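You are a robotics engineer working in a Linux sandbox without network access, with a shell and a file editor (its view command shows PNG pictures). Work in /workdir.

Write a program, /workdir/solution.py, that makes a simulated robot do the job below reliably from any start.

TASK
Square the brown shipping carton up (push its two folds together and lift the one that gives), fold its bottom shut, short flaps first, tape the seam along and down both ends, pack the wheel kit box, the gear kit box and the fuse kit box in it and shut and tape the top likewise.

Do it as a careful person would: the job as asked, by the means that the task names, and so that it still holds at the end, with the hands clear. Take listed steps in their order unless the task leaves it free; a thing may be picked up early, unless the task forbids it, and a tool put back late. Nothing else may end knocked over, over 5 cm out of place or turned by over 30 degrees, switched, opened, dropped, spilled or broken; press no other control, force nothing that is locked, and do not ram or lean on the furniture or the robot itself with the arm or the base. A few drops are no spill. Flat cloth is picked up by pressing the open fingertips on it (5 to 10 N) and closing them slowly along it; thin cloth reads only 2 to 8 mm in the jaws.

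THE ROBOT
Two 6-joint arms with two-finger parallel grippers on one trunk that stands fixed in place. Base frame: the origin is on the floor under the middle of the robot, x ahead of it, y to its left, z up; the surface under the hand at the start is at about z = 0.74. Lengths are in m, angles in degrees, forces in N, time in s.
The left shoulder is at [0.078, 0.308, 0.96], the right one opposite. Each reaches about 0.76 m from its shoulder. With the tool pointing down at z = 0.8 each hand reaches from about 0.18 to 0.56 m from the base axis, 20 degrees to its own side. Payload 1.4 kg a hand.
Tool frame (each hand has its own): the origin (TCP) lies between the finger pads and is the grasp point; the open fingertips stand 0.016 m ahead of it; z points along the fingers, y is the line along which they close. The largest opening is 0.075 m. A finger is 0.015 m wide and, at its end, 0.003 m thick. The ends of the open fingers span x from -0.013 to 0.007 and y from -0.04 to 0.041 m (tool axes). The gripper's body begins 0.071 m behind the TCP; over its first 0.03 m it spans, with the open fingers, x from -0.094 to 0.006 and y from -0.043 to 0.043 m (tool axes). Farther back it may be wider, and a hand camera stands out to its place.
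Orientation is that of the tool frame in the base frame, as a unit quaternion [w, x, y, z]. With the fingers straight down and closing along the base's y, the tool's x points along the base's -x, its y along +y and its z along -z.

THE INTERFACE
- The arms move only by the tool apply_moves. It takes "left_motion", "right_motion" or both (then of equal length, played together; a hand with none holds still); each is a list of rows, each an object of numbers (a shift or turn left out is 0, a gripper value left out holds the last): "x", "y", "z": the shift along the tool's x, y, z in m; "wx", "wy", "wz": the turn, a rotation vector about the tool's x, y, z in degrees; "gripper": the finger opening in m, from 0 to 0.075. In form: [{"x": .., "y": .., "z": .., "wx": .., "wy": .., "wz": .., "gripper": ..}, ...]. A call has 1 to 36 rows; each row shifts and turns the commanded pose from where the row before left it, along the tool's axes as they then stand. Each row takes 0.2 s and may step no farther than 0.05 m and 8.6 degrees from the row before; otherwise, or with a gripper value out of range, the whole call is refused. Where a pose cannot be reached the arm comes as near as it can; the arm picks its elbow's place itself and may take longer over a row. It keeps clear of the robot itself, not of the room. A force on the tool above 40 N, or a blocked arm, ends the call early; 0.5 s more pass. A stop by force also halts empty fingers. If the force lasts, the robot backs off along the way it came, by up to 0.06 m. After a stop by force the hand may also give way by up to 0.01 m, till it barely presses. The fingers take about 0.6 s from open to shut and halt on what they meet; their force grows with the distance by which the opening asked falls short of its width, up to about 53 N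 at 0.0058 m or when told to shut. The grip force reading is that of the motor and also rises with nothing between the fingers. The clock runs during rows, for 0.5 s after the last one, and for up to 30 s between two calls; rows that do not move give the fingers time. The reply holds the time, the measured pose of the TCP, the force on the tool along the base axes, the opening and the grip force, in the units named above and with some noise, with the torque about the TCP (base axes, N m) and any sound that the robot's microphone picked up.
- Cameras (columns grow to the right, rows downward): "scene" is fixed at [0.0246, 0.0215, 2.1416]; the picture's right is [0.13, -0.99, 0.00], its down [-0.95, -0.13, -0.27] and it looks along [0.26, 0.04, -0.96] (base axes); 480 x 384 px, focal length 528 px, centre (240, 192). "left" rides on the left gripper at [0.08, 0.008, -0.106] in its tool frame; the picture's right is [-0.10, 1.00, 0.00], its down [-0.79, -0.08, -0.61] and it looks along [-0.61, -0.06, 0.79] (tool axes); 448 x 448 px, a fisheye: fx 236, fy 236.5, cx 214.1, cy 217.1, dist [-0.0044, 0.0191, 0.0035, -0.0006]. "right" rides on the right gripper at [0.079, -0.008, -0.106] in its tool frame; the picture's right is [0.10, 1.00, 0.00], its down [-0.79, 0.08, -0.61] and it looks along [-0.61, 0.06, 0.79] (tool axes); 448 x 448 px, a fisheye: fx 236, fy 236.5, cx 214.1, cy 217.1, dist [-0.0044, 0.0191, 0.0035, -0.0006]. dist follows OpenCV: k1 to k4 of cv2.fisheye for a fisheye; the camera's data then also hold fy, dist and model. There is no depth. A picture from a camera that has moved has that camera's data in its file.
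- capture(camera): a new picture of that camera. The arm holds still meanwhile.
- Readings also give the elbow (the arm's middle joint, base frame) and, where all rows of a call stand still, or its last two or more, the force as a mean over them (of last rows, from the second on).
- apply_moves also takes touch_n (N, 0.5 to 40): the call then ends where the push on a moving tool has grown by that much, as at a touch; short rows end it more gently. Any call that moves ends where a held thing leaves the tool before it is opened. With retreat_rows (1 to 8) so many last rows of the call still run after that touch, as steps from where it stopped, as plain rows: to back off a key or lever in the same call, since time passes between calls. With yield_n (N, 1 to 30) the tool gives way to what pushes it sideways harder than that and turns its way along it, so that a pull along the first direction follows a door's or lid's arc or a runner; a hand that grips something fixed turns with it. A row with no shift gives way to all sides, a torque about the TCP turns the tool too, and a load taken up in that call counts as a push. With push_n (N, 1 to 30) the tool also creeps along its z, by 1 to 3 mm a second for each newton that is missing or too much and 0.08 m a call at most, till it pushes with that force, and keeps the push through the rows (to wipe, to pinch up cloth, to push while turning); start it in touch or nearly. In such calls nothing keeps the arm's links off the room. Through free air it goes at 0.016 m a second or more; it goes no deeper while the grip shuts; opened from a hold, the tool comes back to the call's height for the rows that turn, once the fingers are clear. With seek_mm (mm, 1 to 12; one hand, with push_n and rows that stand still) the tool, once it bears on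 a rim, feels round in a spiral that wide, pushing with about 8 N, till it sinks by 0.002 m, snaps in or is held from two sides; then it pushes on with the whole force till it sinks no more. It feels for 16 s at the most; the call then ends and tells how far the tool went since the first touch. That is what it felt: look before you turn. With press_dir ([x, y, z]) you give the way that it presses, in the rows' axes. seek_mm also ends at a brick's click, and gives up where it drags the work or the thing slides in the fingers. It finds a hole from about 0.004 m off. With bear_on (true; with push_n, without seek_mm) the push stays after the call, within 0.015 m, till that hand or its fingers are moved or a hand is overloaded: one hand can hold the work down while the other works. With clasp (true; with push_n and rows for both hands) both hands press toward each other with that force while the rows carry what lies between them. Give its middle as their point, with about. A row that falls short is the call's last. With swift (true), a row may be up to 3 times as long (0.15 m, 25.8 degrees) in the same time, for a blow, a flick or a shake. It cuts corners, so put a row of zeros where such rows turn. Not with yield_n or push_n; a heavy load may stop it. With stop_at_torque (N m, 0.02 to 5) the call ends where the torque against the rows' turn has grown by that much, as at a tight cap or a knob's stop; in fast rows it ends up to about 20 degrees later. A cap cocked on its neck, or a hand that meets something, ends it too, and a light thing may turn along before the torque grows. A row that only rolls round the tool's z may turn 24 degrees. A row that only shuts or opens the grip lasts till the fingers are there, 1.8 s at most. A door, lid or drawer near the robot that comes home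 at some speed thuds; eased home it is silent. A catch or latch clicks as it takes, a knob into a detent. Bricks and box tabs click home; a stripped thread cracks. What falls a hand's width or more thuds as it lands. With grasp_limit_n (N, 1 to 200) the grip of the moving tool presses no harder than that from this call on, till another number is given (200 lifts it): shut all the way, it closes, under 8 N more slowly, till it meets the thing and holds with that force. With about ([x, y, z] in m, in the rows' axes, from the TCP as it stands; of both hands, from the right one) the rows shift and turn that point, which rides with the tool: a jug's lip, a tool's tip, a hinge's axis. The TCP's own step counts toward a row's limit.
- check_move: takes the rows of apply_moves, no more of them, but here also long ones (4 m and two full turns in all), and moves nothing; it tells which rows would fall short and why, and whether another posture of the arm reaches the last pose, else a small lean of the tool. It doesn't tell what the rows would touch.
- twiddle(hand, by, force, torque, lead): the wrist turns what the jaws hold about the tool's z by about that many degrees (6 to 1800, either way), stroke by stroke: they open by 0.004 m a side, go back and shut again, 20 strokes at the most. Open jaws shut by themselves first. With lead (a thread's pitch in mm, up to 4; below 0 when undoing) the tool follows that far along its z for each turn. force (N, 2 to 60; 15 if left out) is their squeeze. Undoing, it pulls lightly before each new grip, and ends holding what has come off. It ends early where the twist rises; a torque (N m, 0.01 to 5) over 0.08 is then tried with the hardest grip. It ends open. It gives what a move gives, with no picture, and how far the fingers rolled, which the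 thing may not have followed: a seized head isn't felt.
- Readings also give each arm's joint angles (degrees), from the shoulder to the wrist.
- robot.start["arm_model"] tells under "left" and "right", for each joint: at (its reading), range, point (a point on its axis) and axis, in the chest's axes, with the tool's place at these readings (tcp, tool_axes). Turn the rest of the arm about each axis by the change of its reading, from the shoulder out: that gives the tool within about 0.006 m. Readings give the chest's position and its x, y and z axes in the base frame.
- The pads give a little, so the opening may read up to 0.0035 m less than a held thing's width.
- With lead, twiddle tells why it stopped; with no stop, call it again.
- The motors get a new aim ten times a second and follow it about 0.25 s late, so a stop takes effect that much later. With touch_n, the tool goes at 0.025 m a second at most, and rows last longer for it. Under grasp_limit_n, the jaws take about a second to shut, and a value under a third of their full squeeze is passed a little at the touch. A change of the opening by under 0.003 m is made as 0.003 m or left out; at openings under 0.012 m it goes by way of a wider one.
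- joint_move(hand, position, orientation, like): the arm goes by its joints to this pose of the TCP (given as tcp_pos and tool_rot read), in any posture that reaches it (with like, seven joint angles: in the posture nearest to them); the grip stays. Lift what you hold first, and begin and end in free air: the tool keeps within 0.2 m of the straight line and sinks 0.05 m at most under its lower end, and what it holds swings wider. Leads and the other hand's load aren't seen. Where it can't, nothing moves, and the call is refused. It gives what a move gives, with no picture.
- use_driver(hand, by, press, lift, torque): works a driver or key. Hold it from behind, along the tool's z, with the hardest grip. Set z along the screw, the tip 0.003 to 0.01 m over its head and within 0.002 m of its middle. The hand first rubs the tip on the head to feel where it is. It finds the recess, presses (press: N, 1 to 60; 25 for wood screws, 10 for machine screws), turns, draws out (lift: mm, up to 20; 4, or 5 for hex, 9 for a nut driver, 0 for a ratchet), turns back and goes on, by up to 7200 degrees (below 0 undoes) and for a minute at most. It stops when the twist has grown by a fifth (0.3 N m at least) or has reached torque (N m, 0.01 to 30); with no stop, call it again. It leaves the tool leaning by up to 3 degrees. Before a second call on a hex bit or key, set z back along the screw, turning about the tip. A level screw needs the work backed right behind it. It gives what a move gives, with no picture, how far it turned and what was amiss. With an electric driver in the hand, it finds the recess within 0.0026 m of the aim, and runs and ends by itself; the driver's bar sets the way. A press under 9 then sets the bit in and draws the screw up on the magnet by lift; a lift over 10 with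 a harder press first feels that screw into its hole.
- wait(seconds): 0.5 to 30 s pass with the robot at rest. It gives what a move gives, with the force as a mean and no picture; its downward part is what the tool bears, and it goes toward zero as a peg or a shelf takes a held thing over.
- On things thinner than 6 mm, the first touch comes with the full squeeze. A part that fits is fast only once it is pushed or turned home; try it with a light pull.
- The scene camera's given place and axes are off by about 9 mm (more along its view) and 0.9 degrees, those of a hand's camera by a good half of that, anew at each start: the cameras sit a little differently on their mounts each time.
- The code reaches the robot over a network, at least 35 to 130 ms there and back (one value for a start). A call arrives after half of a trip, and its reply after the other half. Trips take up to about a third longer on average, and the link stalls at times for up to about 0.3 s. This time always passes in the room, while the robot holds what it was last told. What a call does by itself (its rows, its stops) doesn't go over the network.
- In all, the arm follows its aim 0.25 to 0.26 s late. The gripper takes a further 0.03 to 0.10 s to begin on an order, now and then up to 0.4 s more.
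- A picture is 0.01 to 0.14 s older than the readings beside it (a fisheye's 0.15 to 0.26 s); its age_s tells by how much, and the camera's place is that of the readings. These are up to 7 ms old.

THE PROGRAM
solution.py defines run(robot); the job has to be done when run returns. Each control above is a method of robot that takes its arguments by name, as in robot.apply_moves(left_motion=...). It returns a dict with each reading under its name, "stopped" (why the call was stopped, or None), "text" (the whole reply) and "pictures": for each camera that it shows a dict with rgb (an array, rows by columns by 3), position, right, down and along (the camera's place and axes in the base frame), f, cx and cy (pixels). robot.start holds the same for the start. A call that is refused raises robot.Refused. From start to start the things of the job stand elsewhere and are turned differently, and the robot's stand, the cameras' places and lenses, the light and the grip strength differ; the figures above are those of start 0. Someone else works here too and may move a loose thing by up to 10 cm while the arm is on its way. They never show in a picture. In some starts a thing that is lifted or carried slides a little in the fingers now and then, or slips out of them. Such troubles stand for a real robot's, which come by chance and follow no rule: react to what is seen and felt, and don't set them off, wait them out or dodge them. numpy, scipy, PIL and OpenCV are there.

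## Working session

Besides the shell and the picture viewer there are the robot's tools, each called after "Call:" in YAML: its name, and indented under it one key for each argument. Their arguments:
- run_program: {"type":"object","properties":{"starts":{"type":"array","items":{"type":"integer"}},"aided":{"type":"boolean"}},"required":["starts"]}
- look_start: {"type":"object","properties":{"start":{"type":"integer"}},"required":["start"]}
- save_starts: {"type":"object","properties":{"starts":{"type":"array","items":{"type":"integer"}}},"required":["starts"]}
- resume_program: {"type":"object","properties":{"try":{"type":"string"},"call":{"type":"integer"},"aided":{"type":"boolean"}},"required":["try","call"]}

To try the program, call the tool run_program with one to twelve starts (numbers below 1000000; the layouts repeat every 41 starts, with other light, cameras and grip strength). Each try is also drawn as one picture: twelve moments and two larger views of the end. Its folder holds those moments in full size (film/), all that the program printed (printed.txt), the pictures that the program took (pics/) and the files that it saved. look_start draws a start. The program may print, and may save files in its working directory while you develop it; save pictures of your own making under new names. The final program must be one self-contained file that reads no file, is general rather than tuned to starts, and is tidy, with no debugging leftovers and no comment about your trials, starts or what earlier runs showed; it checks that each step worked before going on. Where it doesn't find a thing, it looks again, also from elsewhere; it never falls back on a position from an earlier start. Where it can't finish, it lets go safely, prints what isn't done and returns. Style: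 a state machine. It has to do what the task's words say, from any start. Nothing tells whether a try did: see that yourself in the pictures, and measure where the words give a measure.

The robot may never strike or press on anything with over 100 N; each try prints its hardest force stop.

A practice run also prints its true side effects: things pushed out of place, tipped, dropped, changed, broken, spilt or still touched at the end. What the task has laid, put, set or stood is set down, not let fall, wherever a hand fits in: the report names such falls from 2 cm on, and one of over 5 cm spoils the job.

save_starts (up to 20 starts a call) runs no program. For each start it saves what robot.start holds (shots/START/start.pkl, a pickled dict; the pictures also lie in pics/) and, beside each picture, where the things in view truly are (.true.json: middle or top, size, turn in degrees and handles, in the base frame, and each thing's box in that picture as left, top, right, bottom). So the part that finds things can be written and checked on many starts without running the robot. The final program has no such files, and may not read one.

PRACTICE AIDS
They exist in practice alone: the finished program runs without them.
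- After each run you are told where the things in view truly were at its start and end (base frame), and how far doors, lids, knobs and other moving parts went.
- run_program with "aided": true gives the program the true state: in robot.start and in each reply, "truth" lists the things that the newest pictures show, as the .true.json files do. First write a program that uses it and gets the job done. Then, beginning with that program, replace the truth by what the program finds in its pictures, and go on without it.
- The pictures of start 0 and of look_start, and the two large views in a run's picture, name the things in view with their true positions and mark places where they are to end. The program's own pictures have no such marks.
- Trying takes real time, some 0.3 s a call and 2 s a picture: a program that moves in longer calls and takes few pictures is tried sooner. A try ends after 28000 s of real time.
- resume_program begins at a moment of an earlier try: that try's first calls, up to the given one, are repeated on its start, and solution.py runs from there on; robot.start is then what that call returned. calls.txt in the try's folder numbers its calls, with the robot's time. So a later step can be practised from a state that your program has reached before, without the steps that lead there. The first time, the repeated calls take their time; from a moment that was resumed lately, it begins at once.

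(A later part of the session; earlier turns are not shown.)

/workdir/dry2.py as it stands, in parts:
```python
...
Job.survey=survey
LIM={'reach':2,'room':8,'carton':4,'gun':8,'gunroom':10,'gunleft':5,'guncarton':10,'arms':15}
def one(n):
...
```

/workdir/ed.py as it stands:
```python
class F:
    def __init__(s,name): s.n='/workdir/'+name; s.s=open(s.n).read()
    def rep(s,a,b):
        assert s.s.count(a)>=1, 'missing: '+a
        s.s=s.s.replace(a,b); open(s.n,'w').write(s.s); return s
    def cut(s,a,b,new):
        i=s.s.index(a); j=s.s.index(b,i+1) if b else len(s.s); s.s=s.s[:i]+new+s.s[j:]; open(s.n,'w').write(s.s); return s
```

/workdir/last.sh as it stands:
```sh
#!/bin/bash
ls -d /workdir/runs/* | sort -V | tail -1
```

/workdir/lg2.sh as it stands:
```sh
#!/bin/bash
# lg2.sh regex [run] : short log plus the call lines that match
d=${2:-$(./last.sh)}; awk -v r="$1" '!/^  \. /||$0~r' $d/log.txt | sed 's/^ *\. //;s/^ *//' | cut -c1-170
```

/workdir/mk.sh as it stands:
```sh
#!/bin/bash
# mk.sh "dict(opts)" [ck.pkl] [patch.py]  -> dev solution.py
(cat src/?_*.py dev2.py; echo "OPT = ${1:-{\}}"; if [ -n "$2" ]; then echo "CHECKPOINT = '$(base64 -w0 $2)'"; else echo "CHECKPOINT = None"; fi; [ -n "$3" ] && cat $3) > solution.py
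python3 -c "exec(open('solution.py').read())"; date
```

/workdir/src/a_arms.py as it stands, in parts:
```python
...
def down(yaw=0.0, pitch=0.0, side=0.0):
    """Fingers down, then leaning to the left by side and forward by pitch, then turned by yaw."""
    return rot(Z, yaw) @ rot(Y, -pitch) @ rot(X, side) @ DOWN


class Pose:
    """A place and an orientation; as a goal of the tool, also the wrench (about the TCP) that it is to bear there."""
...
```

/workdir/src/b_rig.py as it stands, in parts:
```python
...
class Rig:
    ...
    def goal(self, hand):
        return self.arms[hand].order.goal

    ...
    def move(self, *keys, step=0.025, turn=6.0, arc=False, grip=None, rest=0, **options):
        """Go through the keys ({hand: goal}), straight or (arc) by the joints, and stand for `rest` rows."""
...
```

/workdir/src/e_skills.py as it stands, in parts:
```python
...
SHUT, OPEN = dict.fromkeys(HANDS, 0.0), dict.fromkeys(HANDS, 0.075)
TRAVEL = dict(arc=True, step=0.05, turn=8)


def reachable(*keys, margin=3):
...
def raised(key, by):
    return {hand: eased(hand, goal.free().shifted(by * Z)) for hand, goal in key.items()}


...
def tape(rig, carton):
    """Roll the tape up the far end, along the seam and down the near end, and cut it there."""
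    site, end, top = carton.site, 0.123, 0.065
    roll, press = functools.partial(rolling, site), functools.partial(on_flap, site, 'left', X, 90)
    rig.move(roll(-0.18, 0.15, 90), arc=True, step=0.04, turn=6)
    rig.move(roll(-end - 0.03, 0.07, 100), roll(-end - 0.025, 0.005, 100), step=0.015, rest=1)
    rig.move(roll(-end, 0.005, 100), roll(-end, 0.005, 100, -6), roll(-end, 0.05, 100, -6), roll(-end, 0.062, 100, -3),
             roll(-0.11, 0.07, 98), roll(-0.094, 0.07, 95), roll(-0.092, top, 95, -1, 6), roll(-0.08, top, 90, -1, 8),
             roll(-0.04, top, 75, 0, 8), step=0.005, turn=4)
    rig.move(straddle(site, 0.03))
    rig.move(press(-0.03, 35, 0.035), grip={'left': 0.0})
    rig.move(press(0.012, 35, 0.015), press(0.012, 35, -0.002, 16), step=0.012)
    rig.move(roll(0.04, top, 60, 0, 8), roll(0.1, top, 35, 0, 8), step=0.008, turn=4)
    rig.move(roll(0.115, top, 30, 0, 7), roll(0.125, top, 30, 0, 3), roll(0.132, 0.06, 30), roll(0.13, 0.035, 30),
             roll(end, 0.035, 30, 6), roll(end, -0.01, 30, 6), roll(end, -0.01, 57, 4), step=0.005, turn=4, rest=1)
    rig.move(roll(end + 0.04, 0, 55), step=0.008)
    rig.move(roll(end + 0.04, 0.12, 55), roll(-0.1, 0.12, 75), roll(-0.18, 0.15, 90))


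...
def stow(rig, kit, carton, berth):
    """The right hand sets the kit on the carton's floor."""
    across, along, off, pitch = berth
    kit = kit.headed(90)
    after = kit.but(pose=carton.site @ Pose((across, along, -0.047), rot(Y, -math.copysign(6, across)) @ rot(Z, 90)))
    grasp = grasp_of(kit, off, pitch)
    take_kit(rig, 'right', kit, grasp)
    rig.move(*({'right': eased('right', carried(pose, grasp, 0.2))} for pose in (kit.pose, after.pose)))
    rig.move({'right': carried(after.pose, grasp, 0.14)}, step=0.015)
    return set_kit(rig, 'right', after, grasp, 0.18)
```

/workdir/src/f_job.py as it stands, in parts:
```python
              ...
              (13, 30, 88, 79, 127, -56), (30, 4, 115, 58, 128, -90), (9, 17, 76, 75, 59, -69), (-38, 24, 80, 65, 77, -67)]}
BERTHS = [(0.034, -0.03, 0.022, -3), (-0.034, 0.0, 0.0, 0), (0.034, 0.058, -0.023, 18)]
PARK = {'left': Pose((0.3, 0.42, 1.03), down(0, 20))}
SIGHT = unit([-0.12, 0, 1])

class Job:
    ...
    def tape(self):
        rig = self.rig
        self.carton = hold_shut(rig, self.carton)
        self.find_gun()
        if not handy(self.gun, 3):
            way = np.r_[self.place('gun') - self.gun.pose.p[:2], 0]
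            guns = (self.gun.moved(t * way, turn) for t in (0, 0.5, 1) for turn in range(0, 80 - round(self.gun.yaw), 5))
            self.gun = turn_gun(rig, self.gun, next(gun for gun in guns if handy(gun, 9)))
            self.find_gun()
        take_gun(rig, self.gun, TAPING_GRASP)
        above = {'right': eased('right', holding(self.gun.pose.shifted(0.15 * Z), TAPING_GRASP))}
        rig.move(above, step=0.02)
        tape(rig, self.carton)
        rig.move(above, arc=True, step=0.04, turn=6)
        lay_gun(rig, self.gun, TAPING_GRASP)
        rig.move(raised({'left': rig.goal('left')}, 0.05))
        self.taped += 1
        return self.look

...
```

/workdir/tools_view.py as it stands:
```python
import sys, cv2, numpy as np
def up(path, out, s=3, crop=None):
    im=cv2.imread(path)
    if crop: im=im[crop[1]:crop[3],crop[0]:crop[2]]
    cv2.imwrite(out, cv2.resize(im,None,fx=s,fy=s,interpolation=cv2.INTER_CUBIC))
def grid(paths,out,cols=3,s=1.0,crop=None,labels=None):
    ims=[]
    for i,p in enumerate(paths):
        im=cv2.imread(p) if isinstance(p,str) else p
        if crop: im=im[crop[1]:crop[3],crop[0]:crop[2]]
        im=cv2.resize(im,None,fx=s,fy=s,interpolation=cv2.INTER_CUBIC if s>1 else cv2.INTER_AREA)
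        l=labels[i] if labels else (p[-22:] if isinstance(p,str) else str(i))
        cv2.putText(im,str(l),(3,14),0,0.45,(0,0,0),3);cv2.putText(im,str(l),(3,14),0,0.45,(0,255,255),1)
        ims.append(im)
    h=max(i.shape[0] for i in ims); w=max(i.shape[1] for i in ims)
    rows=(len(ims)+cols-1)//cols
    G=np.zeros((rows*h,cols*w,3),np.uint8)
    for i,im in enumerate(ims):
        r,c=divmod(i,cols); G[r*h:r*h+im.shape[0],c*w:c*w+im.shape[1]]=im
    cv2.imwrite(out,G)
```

View /workdir/v/a.png

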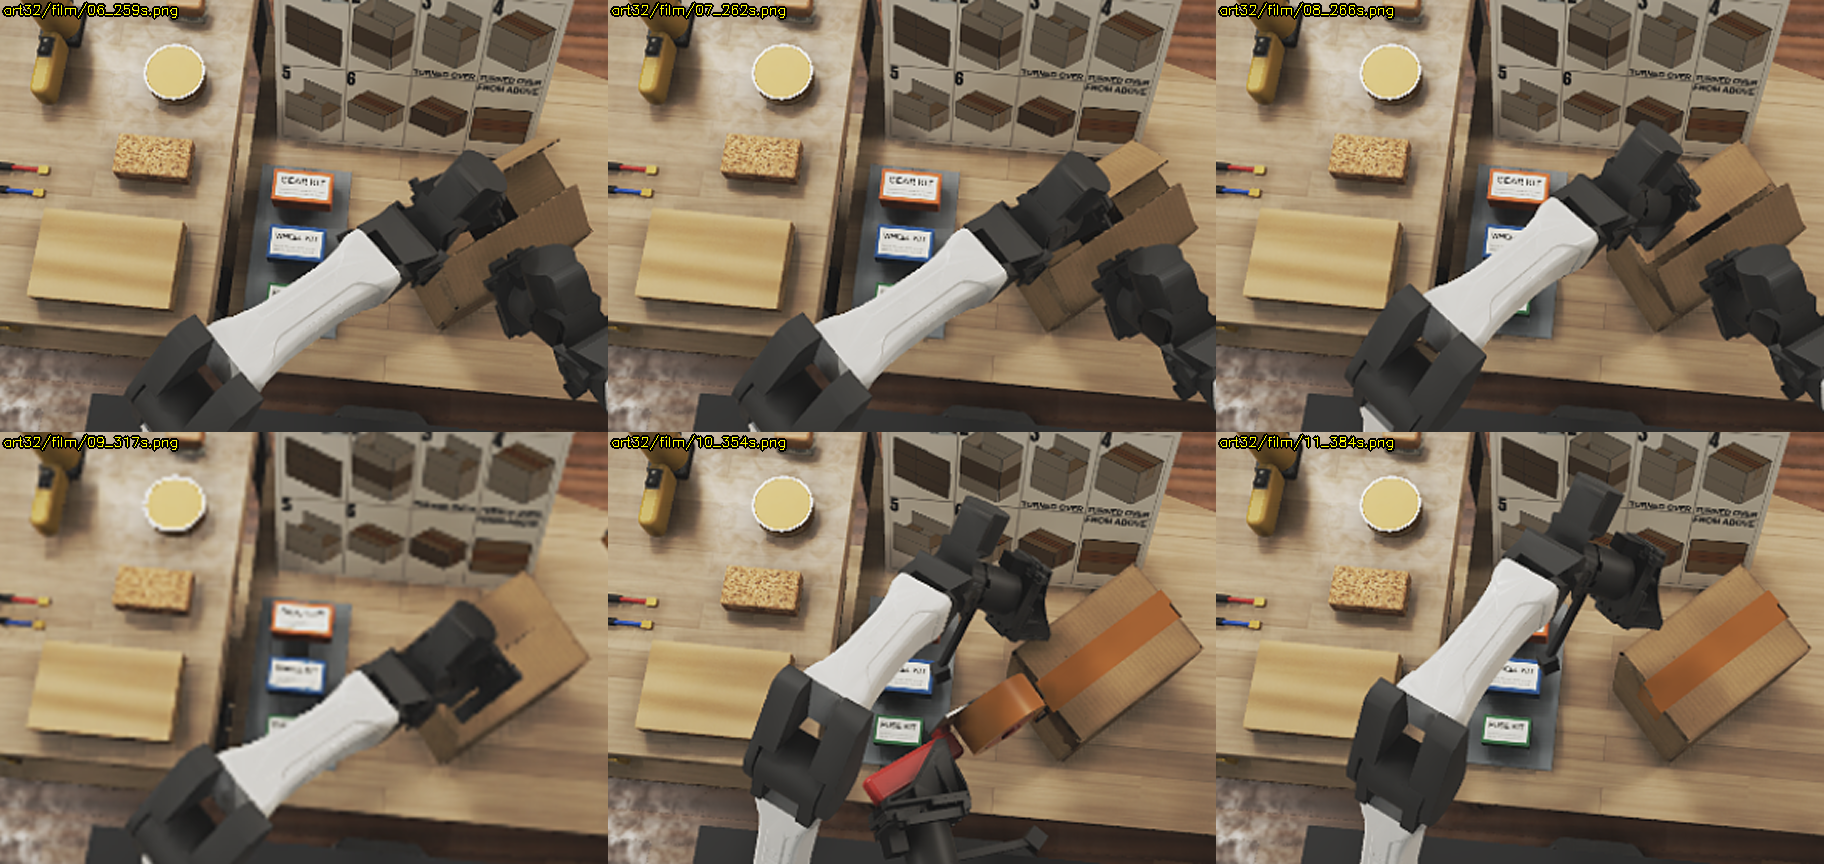

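```bash
cd /workdir; export OMP_NUM_THREADS=1; python3 - <<'E'
from ed import F
f=F('src/e_skills.py')
f.rep("""    rig.move(roll(end + 0.04, 0, 55), step=0.008)
""","""    rig.move(roll(end + 0.035, -0.01, 50), step=0.008)
    rig.move(press(0.012, 35, 0.04))
    rig.move(PARK, **TRAVEL)
""")
f.rep("TRAVEL = dict(arc=True, step=0.05, turn=8)\n","TRAVEL = dict(arc=True, step=0.05, turn=8)\nPARK = {'left': Pose((0.3, 0.42, 1.03), down(0, 20))}\n")
j=F('src/f_job.py')
j.rep("PARK = {'left': Pose((0.3, 0.42, 1.03), down(0, 20))}\n","").rep("        rig.move(raised({'left': rig.goal('left')}, 0.05))\n","")
F('dry2.py').rep("'gunleft':5","'gunleft':30")
E
python3 dry2.py 32,6,19,2,28,0 'tape'; ./mk.sh "dict(truth='Carton', stop='job.rig.robot.n>330 or job.packed==3 and state==\"decide\"', peek='tumble:(18|20)\$')" runs/053_start32/ck_213.pkl; sed -n '/^def tumble/,/^def shift/p' src/e_skills.py | grep -n "rig.move" | cut -c1-70
```

```text
secs 783.6000000000063 825.400000000007
tape:288                 gunleft   n=6  s19:10/t1 s0:12/t1 s6:12/t1 s32:12/t1
tape:289                 room r    n=6  s0:4slab/t3 s6:4slab/t3 s32:4slab/t3 s2:4slab/t3
tape:289                 gunleft   n=6  s19:9/t1 s0:12/t1 s6:12/t1 s32:12/t1
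tape:289                 arms      n=4  s19:7/t1 s0:9/t1 s6:9/t1 s32:9/t1
tape:291                 gunleft   n=1  s19:28/t1
tape:292                 gunleft   n=1  s19:29/t1
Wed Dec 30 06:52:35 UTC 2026
16:    rig.move(raised(clasp(site, pivot, first, 0.04), 0.1), grip=SHU
17:    rig.move(clasp(site, pivot, first, 0.02))
18:    rig.move(clasp(site, pivot, first), aloft(0, low, first), step=
19:    rig.move(*(aloft(t, low + rise * (top - low), first + roll * (l
21:    rig.move(clasp(after.site, end - 0.004 * Z, last, force=5.5), c
23:    rig.move(raised(clasp(after.site, end, 20, 0.05), 0.1))
```

Call:
resume_program:
  try: "runs/053_start32"
  call: 213
  aided: true

```text
start 32: the program ran to its end; ended at 627 s after 119 calls; force stops 0; side effects: none; picture: runs/054_start32/film.png
truly, at the start (base frame, m): brown shipping carton middle [0.425, -0.16, 0.742], turned -90.0 degrees; wheel kit box middle [0.425, 0.185, 0.765], turned -90.0 degrees; brown shipping carton inside top [0.38, -0.16, 0.818], turned -90.0 degrees; gear kit box middle [0.517, 0.185, 0.768], turned -90.0 degrees; fuse kit box middle [0.337, 0.185, 0.762], turned -90.0 degrees; oak board middle [0.35, 0.44, 0.865], turned -90.0 degrees; battery lead middle [0.444, 0.623, 0.854], turned -90.0 degrees; brown shipping carton back wall middle [0.425, -0.31, 0.751], turned to 178.0 degrees (shut 90.0, open 0.0); battery lead middle [0.48, 0.623, 0.854], turned -90.0 degrees; brown shipping carton back bottom flap middle [0.336, -0.31, 0.751], turned to 0.0 degrees (shut 90.0, open 0.0); sanding block middle [0.51, 0.4, 0.865], turned -90.0 degrees; brown shipping carton back top flap middle [0.514, -0.31, 0.751], turned to 0.0 degrees (shut 90.0, open 0.0); brown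 shipping carton front bottom flap middle [0.336, -0.16, 0.742], turned to 0.0 degrees (shut 90.0, open 0.0); brown shipping carton left wall middle [0.425, -0.125, 0.748], turned to 2.0 degrees (shut 90.0, open 0.0); brown shipping carton left bottom flap middle [0.34, -0.125, 0.748], turned to 0.0 degrees (shut 90.0, open 0.0); brown shipping carton front top flap middle [0.514, -0.16, 0.742], turned to 0.0 degrees (shut 90.0, open 0.0)
truly, at the end (base frame, m): brown shipping carton middle [0.475, -0.25, 0.792], turned -90.0 degrees; wheel kit box middle [0.435, -0.284, 0.764], turned -92.0 degrees; gear kit box middle [0.362, -0.254, 0.767], turned -86.0 degrees; brown shipping carton back top flap middle [0.321, -0.256, 0.881], turned to -1.4 degrees (shut 90.0, open 0.0); brown shipping carton left top flap middle [0.398, -0.141, 0.877], turned to -0.0 degrees (shut 90.0, open 0.0); brown shipping carton right top flap middle [0.399, -0.365, 0.877], turned to 0.0 degrees (shut 90.0, open 0.0); brown shipping carton front top flap middle [0.476, -0.25, 0.881], turned to -1.5 degrees (shut 90.0, open 0.0); brown shipping carton left wall middle [0.398, -0.141, 0.792], turned to 87.6 degrees (shut 90.0, open 0.0); brown shipping carton back wall middle [0.322, -0.256, 0.792], turned to 92.4 degrees (shut 90.0, open 0.0); brown shipping carton right wall middle [0.399, -0.365, 0.792], turned to 87.6 degrees (shut 90.0, open 0.0); brown shipping carton right bottom flap middle [0.397, -0.327, 0.746], turned to 90.0 degrees (shut 90.0, open 0.0); red tape gun middle [0.428, -0.527, 0.769], turned 22.0 degrees; order board middle [0.425, 0.185, 0.744], turned -90.0 degrees
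truly, parts that move: brown shipping carton back wall turns from 90 (shut) to 0 (open) degrees: 178 at the start, 91.4 to 178 on the way, 92.4 at the end; brown shipping carton back bottom flap turns from 90 (shut) to 0 (open) degrees: 0 at the start, -1.5 to 90.6 on the way, 90.3 at the end; brown shipping carton back top flap turns from 90 (shut) to 0 (open) degrees: 0 at the start, -1.5 to 2.4 on the way, -1.4 at the end; brown shipping carton front bottom flap turns from 90 (shut) to 0 (open) degrees: 0 at the start, -0.6 to 90.6 on the way, 90.3 at the end; brown shipping carton left wall turns from 90 (shut) to 0 (open) degrees: 2 at the start, 2 to 88.6 on the way, 87.6 at the end; brown shipping carton left bottom flap turns from 90 (shut) to 0 (open) degrees: 0 at the start, 0 to 98 on the way, 90 at the end; brown shipping carton front top flap turns from 90 (shut) to 0 (open) degrees: 0 at the start, -3.1 to 4.9 on the way, -1.5 at the end; brown shipping carton right bottom flap turns from 90 (shut) to 0 (open) degrees: 98.2 at the start, 90 to 98.2 on the way, 90 at the end
```

```bash
cd /workdir; ./lg2.sh 'set_kit:2|take_kit:3' | head -70
```

```text
r Car [0.441 -0.108 0.862] y132 t1 sp88 [98 90 98 90]- e[-4 -4] -2 s-0 f[0 0 0 0] fit0.22
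== tumble #217 t393
r Car [0.387 -0.050 0.862] y91 t1 sp88 [98 90 98 90]- e[-4 3] 0 s0 f[0 0 0 0] fit0.22
== tumble #224 t410
peek tumble:18 [0.399 -0.049 0.870] y91 t2+19 sp88 [96 90 97 90]-
peek tumble:20 [0.384 -0.050 0.814] y91 t2 sp88 [96 90 97 90]-
r Car [0.384 -0.050 0.814] y91 t2 sp88 [96 90 97 90]- e[0 4] -0 s0 f[0 -1 0 0] fit0.40
== tumble #235 t430
peek tumble:18 [0.380 -0.048 0.830] y89 t3+5 sp88 [95 90 96 90]-
peek tumble:20 [0.386 -0.048 0.788] y89 t3 sp88 [95 90 96 90]-
r Car [0.386 -0.048 0.788] y89 t3 sp88 [95 90 96 90]- e[-3 0] 1 s0 f[0 0 0 0] fit0.33
== pack #246 t450
r Car [0.388 -0.258 0.788] y89 t3 sp88 [95 90 95 90]- e[-2 1] 0 s0 f[0 0 0 0] fit0.29
== pack #254 t469
r whe [0.421 0.181 0.744] y-91 e[0 -3] -0 fit0.56
#259 take_kit:3 l p[0.424 0.176 0.757] e[3 -2 1] er[-1 -1 0] F[1 0 2] ff[0 0 0] g75
#263 set_kit:2 l p[0.311 -0.034 0.748] e[1 1 0] er[0 0 0] F[2 0 5] ff[0 0 2] g54
r Car [0.388 -0.258 0.788] y89 t3 sp88 [95 90 95 90]- e[-4 -3] 0 s0 f[0 0 0 0] fit0.24
== pack #269 t495
r whe [0.310 -0.028 0.736] y-89 e[1 -3] -0 fit0.53
#274 take_kit:3 r p[0.311 -0.007 0.750] e[0 2 2] er[0 0 1] F[0 1 3] ff[0 0 0] g75
>> #279 the right forearm leant on something, up to 5 N
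#279 set_kit:2 r p[0.420 -0.268 0.757] e[0 -1 4] er[0 0 0] F[-1 0 6] ff[0 0 2] g54
>> #280 the right forearm leant on something, up to 7 N
r Car [0.393 -0.258 0.788] y89 t3 sp88 [95 90 90 90]- e[-2 -2] 1 s0 f[0 0 0 2] fit0.31
== pack #285 t530
r gea [0.513 0.181 0.744] y-91 e[0 -3] -0 fit0.57
#290 take_kit:3 l p[0.518 0.176 0.765] e[4 -2 3] er[0 -1 -1] F[0 -1 3] ff[0 0 0] g75
#294 set_kit:2 l p[0.311 -0.029 0.755] e[1 1 1] er[0 0 0] F[0 1 6] ff[0 0 2] g52
r Car [0.393 -0.258 0.788] y89 t3 sp88 [95 90 90 90]- e[-3 3] 0 s0 f[0 0 0 0] fit0.34
== pack #300 t556
r gea [0.308 -0.025 0.736] y-89 e[2 -2] -0 fit0.52
#305 take_kit:3 r p[0.311 -0.025 0.757] e[0 2 3] er[0 0 1] F[0 0 3] ff[0 0 0] g75
#310 set_kit:2 r p[0.361 -0.257 0.764] e[0 0 4] er[1 0 0] F[1 0 8] ff[0 0 2] g51
r Car [0.388 -0.257 0.788] y90 t3 sp88 [90 90 90 90]- e[-6 -1] 1 s0 f[0 2 0 1] fit0.26
== pack #316 t591
r fus [0.333 0.182 0.744] y-91 e[3 -1] -1 fit0.53
#321 take_kit:3 r p[0.336 0.162 0.758] e[0 4 8] er[1 0 0] F[-1 1 2] ff[0 0 0] g75
#326 set_kit:2 r p[0.422 -0.221 0.756] e[1 1 8] er[1 0 0] F[-2 0 9] ff[0 0 2] g45
r Car [0.390 -0.256 0.788] y90 t3 sp88 [90 90 90 90]- e[-2 -3] 1 s0 f[0 0 0 0] fit0.26
== end #332 t626
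```

```bash
cd /workdir
export OMP_NUM_THREADS=1; ./mk.sh "dict(truth='Carton', stop='job.rig.robot.n>480', peek='overfold:6|hold_shut:2|tape:(6|12|13)\$')" runs/054_start32/ck_332.pkl; python3 -c "
from tools_view import *
import glob
p=sorted(glob.glob('runs/054_start32/pics/*right.png'))[-4:]+sorted(glob.glob('runs/054_start32/pics/*left.png'))[-1:]+sorted(glob.glob('runs/054_start32/film/*'))[-1:]
grid(p,'v/a.png',3,1.2,(0,0,448,300),None)"
```

```text
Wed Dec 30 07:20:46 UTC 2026
```

View /workdir/v/a.png

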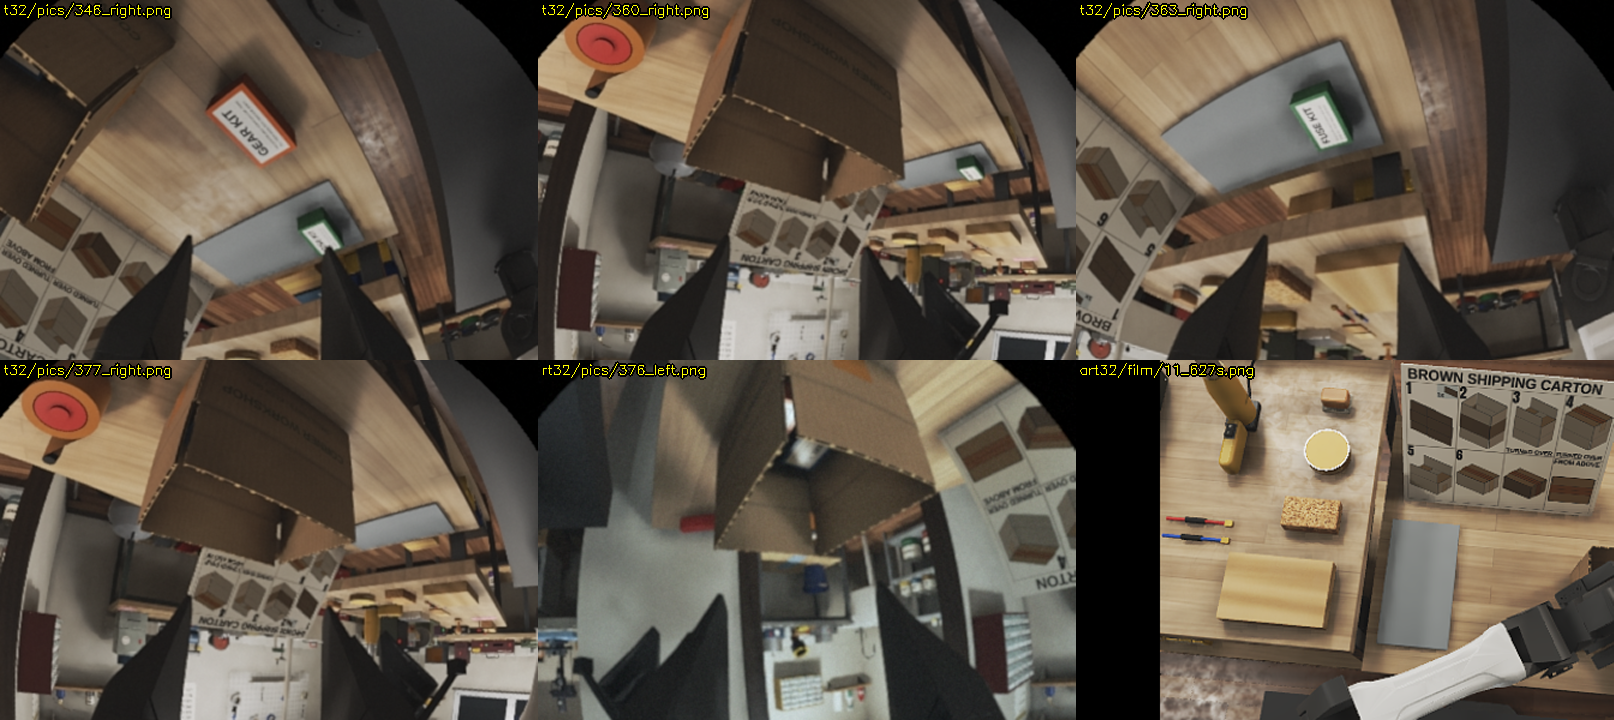

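Call:
resume_program:
  try: "runs/054_start32"
  call: 332
  aided: true

```text
start 32: the program ran to its end; ended at 881 s after 119 calls; force stops 0; side effects: none; picture: runs/055_start32/film.png
truly, at the start (base frame, m): brown shipping carton middle [0.425, -0.16, 0.742], turned -90.0 degrees; wheel kit box middle [0.425, 0.185, 0.765], turned -90.0 degrees; brown shipping carton inside top [0.38, -0.16, 0.818], turned -90.0 degrees; gear kit box middle [0.517, 0.185, 0.768], turned -90.0 degrees; fuse kit box middle [0.337, 0.185, 0.762], turned -90.0 degrees; oak board middle [0.35, 0.44, 0.865], turned -90.0 degrees; battery lead middle [0.444, 0.623, 0.854], turned -90.0 degrees; brown shipping carton back wall middle [0.425, -0.31, 0.751], turned to 178.0 degrees (shut 90.0, open 0.0); battery lead middle [0.48, 0.623, 0.854], turned -90.0 degrees; brown shipping carton back bottom flap middle [0.336, -0.31, 0.751], turned to 0.0 degrees (shut 90.0, open 0.0); sanding block middle [0.51, 0.4, 0.865], turned -90.0 degrees; brown shipping carton back top flap middle [0.514, -0.31, 0.751], turned to 0.0 degrees (shut 90.0, open 0.0); brown shipping carton front bottom flap middle [0.336, -0.16, 0.742], turned to 0.0 degrees (shut 90.0, open 0.0); brown shipping carton left wall middle [0.425, -0.125, 0.748], turned to 2.0 degrees (shut 90.0, open 0.0); brown shipping carton left bottom flap middle [0.34, -0.125, 0.748], turned to 0.0 degrees (shut 90.0, open 0.0); brown shipping carton front top flap middle [0.514, -0.16, 0.742], turned to 0.0 degrees (shut 90.0, open 0.0)
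truly, at the end (base frame, m): brown shipping carton middle [0.498, -0.045, 0.792], turned -52.0 degrees; brown shipping carton left top flap middle [0.393, -0.035, 0.839], turned to 90.0 degrees (shut 90.0, open 0.0); brown shipping carton back top flap middle [0.409, -0.118, 0.843], turned to 90.3 degrees (shut 90.0, open 0.0); brown shipping carton left wall middle [0.369, -0.006, 0.792], turned to 89.2 degrees (shut 90.0, open 0.0); brown shipping carton front top flap middle [0.468, -0.069, 0.843], turned to 90.3 degrees (shut 90.0, open 0.0); brown shipping carton right top flap middle [0.484, -0.151, 0.839], turned to 90.0 degrees (shut 90.0, open 0.0); brown shipping carton back wall middle [0.379, -0.142, 0.792], turned to 90.8 degrees (shut 90.0, open 0.0); brown shipping carton right wall middle [0.508, -0.181, 0.792], turned to 89.2 degrees (shut 90.0, open 0.0); order board middle [0.425, 0.185, 0.744], turned -90.0 degrees; red tape gun middle [0.427, -0.532, 0.769], turned 20.0 degrees; carton leaflet middle [0.71, 0.03, 0.873], turned -90.0 degrees
truly, parts that move: brown shipping carton back wall turns from 90 (shut) to 0 (open) degrees: 178 at the start, 90.8 to 178 on the way, 90.8 at the end; brown shipping carton back bottom flap turns from 90 (shut) to 0 (open) degrees: 0 at the start, 0 to 90.5 on the way, 90 at the end; brown shipping carton back top flap turns from 90 (shut) to 0 (open) degrees: 0 at the start, -1.5 to 90.3 on the way, 90.3 at the end; brown shipping carton front bottom flap turns from 90 (shut) to 0 (open) degrees: 0 at the start, 0 to 90.5 on the way, 90.1 at the end; brown shipping carton left wall turns from 90 (shut) to 0 (open) degrees: 2 at the start, 2 to 89.2 on the way, 89.2 at the end; brown shipping carton left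 bottom flap turns from 90 (shut) to 0 (open) degrees: 0 at the start, 0 to 97.7 on the way, 89.8 at the end; brown shipping carton front top flap turns from 90 (shut) to 0 (open) degrees: 0 at the start, -3.1 to 90.3 on the way, 90.3 at the end; brown shipping carton right bottom flap turns from 90 (shut) to 0 (open) degrees: 98 at the start, 89.7 to 98 on the way, 89.7 at the end
```

```bash
cd /workdir; python3 - <<'E'
from ed import F
F('src/e_skills.py').rep("math.copysign(6, across)","math.copysign(10, across)")
F('src/f_job.py').rep("BERTHS = [(0.034, -0.03, 0.022, -3), (-0.034, 0.0, 0.0, 0), (0.034, 0.058, -0.023, 18)]","BERTHS = [(0.032, -0.03, 0.022, -3), (-0.033, 0.0, 0.0, 0), (0.032, 0.058, -0.023, 18)]")
E
./lg2.sh 'overfold:6|hold_shut:2' | head -70
```

```text
== fold_short #332 t626
r Car [0.391 -0.052 0.788] y88 t3 sp88 [90 90 90 90]- e[-4 1] 1 s0 f[0 0 0 0] fit0.27
== fold_short #340 t644
r Car [0.391 -0.052 0.788] y88 t3 sp88 [90 90 90 90][1 -1 53 -2] e[-4 -5] 1 s0 f[-1 0 -3 0] fit0.19
== fold_short #355 t666
r Car [0.391 -0.052 0.789] y88 t3 sp88 [90 90 90 90][54 -1 53 -2] e[-5 1] 1 s0 f[-4 0 0 0] fit0.28
== fold_short #369 t686
#371 overfold:6 l p[0.398 0.020 0.798] e[5 -4 1] er[-1 0 0] F[-5 0 3] ff[0 -5 3] g0
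#371 overfold:6 r p[0.389 -0.121 0.802] e[1 8 5] er[2 0 0] F[-5 3 5] ff[0 5 3] g0
peek overfold:6 [0.391 -0.052 0.788] y88 t3 sp88 [90 90 90 90][146 -1 139 -2]
r Car [0.391 -0.052 0.788] y88 t3 sp88 [90 90 90 90][88 -1 84 -2] e[-6 5] -0 s0 f[2 0 6 0] fit0.23
== fold_long #377 t708
r Car [0.435 -0.100 0.788] y123 t3 sp88 [90 90 90 90][88 -1 83 -2] e[-5 2] -2 s0 f[0 0 0 0] fit0.32
== fold_long #384 t725
r Car [0.435 -0.099 0.788] y124 t3 sp89 [90 90 90 90][88 52 88 -2] e[-3 6] -0 s-2 f[0 -2 -4 0] fit0.24
== fold_long #399 t749
r Car [0.431 -0.096 0.788] y127 t3 sp89 [90 90 90 90][88 51 88 52] e[-3 9] 1 s0 f[0 0 0 -2] fit0.19
== fold_long #414 t772
== tape #414 t772
#416 hold_shut:2 l p[0.405 -0.061 0.843] e[0 1 1] er[0 0 -1] F[-3 2 24] ff[0 0 16] g69
peek hold_shut:2 [0.431 -0.096 0.788] y127 t3 sp89 [90 90 90 90][90 90 90 89]
r Gun [0.417 -0.530 0.765] y21 e[3 1] -0 fit0.59
>> #426 rrip
peek tape:6 [0.431 -0.096 0.788] y128 t3 sp89 [90 90 90 90][90 90 90 90]
>> #428 rrrip
peek tape:6 [0.431 -0.096 0.788] y127 t3 sp89 [90 90 90 90][90 90 90 90]
>> #433 rrrrrip
peek tape:12 [0.431 -0.096 0.788] y127 t3 sp89 [90 90 90 90][90 90 90 90]
>> #435 rrip
peek tape:13 [0.432 -0.097 0.788] y128 t3 sp89 [90 90 90 90][90 90 90 90]
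>> #437 rsnap, rsnap
peek tape:13 [0.432 -0.097 0.788] y128 t3 sp89 [90 90 90 90][90 90 90 90]
peek tape:13 [0.432 -0.097 0.788] y128 t3 sp89 [90 90 90 90][90 90 90 90]
r Car [0.432 -0.097 0.788] y128 t3 sp89 [90 90 90 90][90 90 90 90] e[-2 -4] -1 s0 f[-2 0 -2 0] fit0.18
== finish #451 t881
== end #451 t881
```

```bash
cd /workdir && ls && wc -l src/*.py dev2.py
```

```text
build.sh
camlib.py
core.py
cr.py
dev.py
dev2.py
dry.py
dry2.py
ed.py
ends.sh
exp
geo.py
geo2.py
geo3.py
gl.sh
kin.py
last.sh
lg.sh
lg2.sh
lib.py
lib0.py
lib1.py
mk.sh
old
pics
pt
runs
shots
sm.sh
solution.py
src
start0
starts.py
t_anchor.py
t_ba.py
t_cal.py
t_cal2.py
t_camerr.py
t_clasp.py
t_design.py
t_edge.py
t_find.py
t_fit.py
t_gauge.py
t_gun.py
t_hist.py
t_scan.py
t_stiff.py
t_table.py
tools_view.py
v
vp.sh
  170 src/a_arms.py
  141 src/b_rig.py
  122 src/c_calib.py
  265 src/d_things.py
  349 src/e_skills.py
  165 src/f_job.py
  151 dev2.py
 1363 total
```

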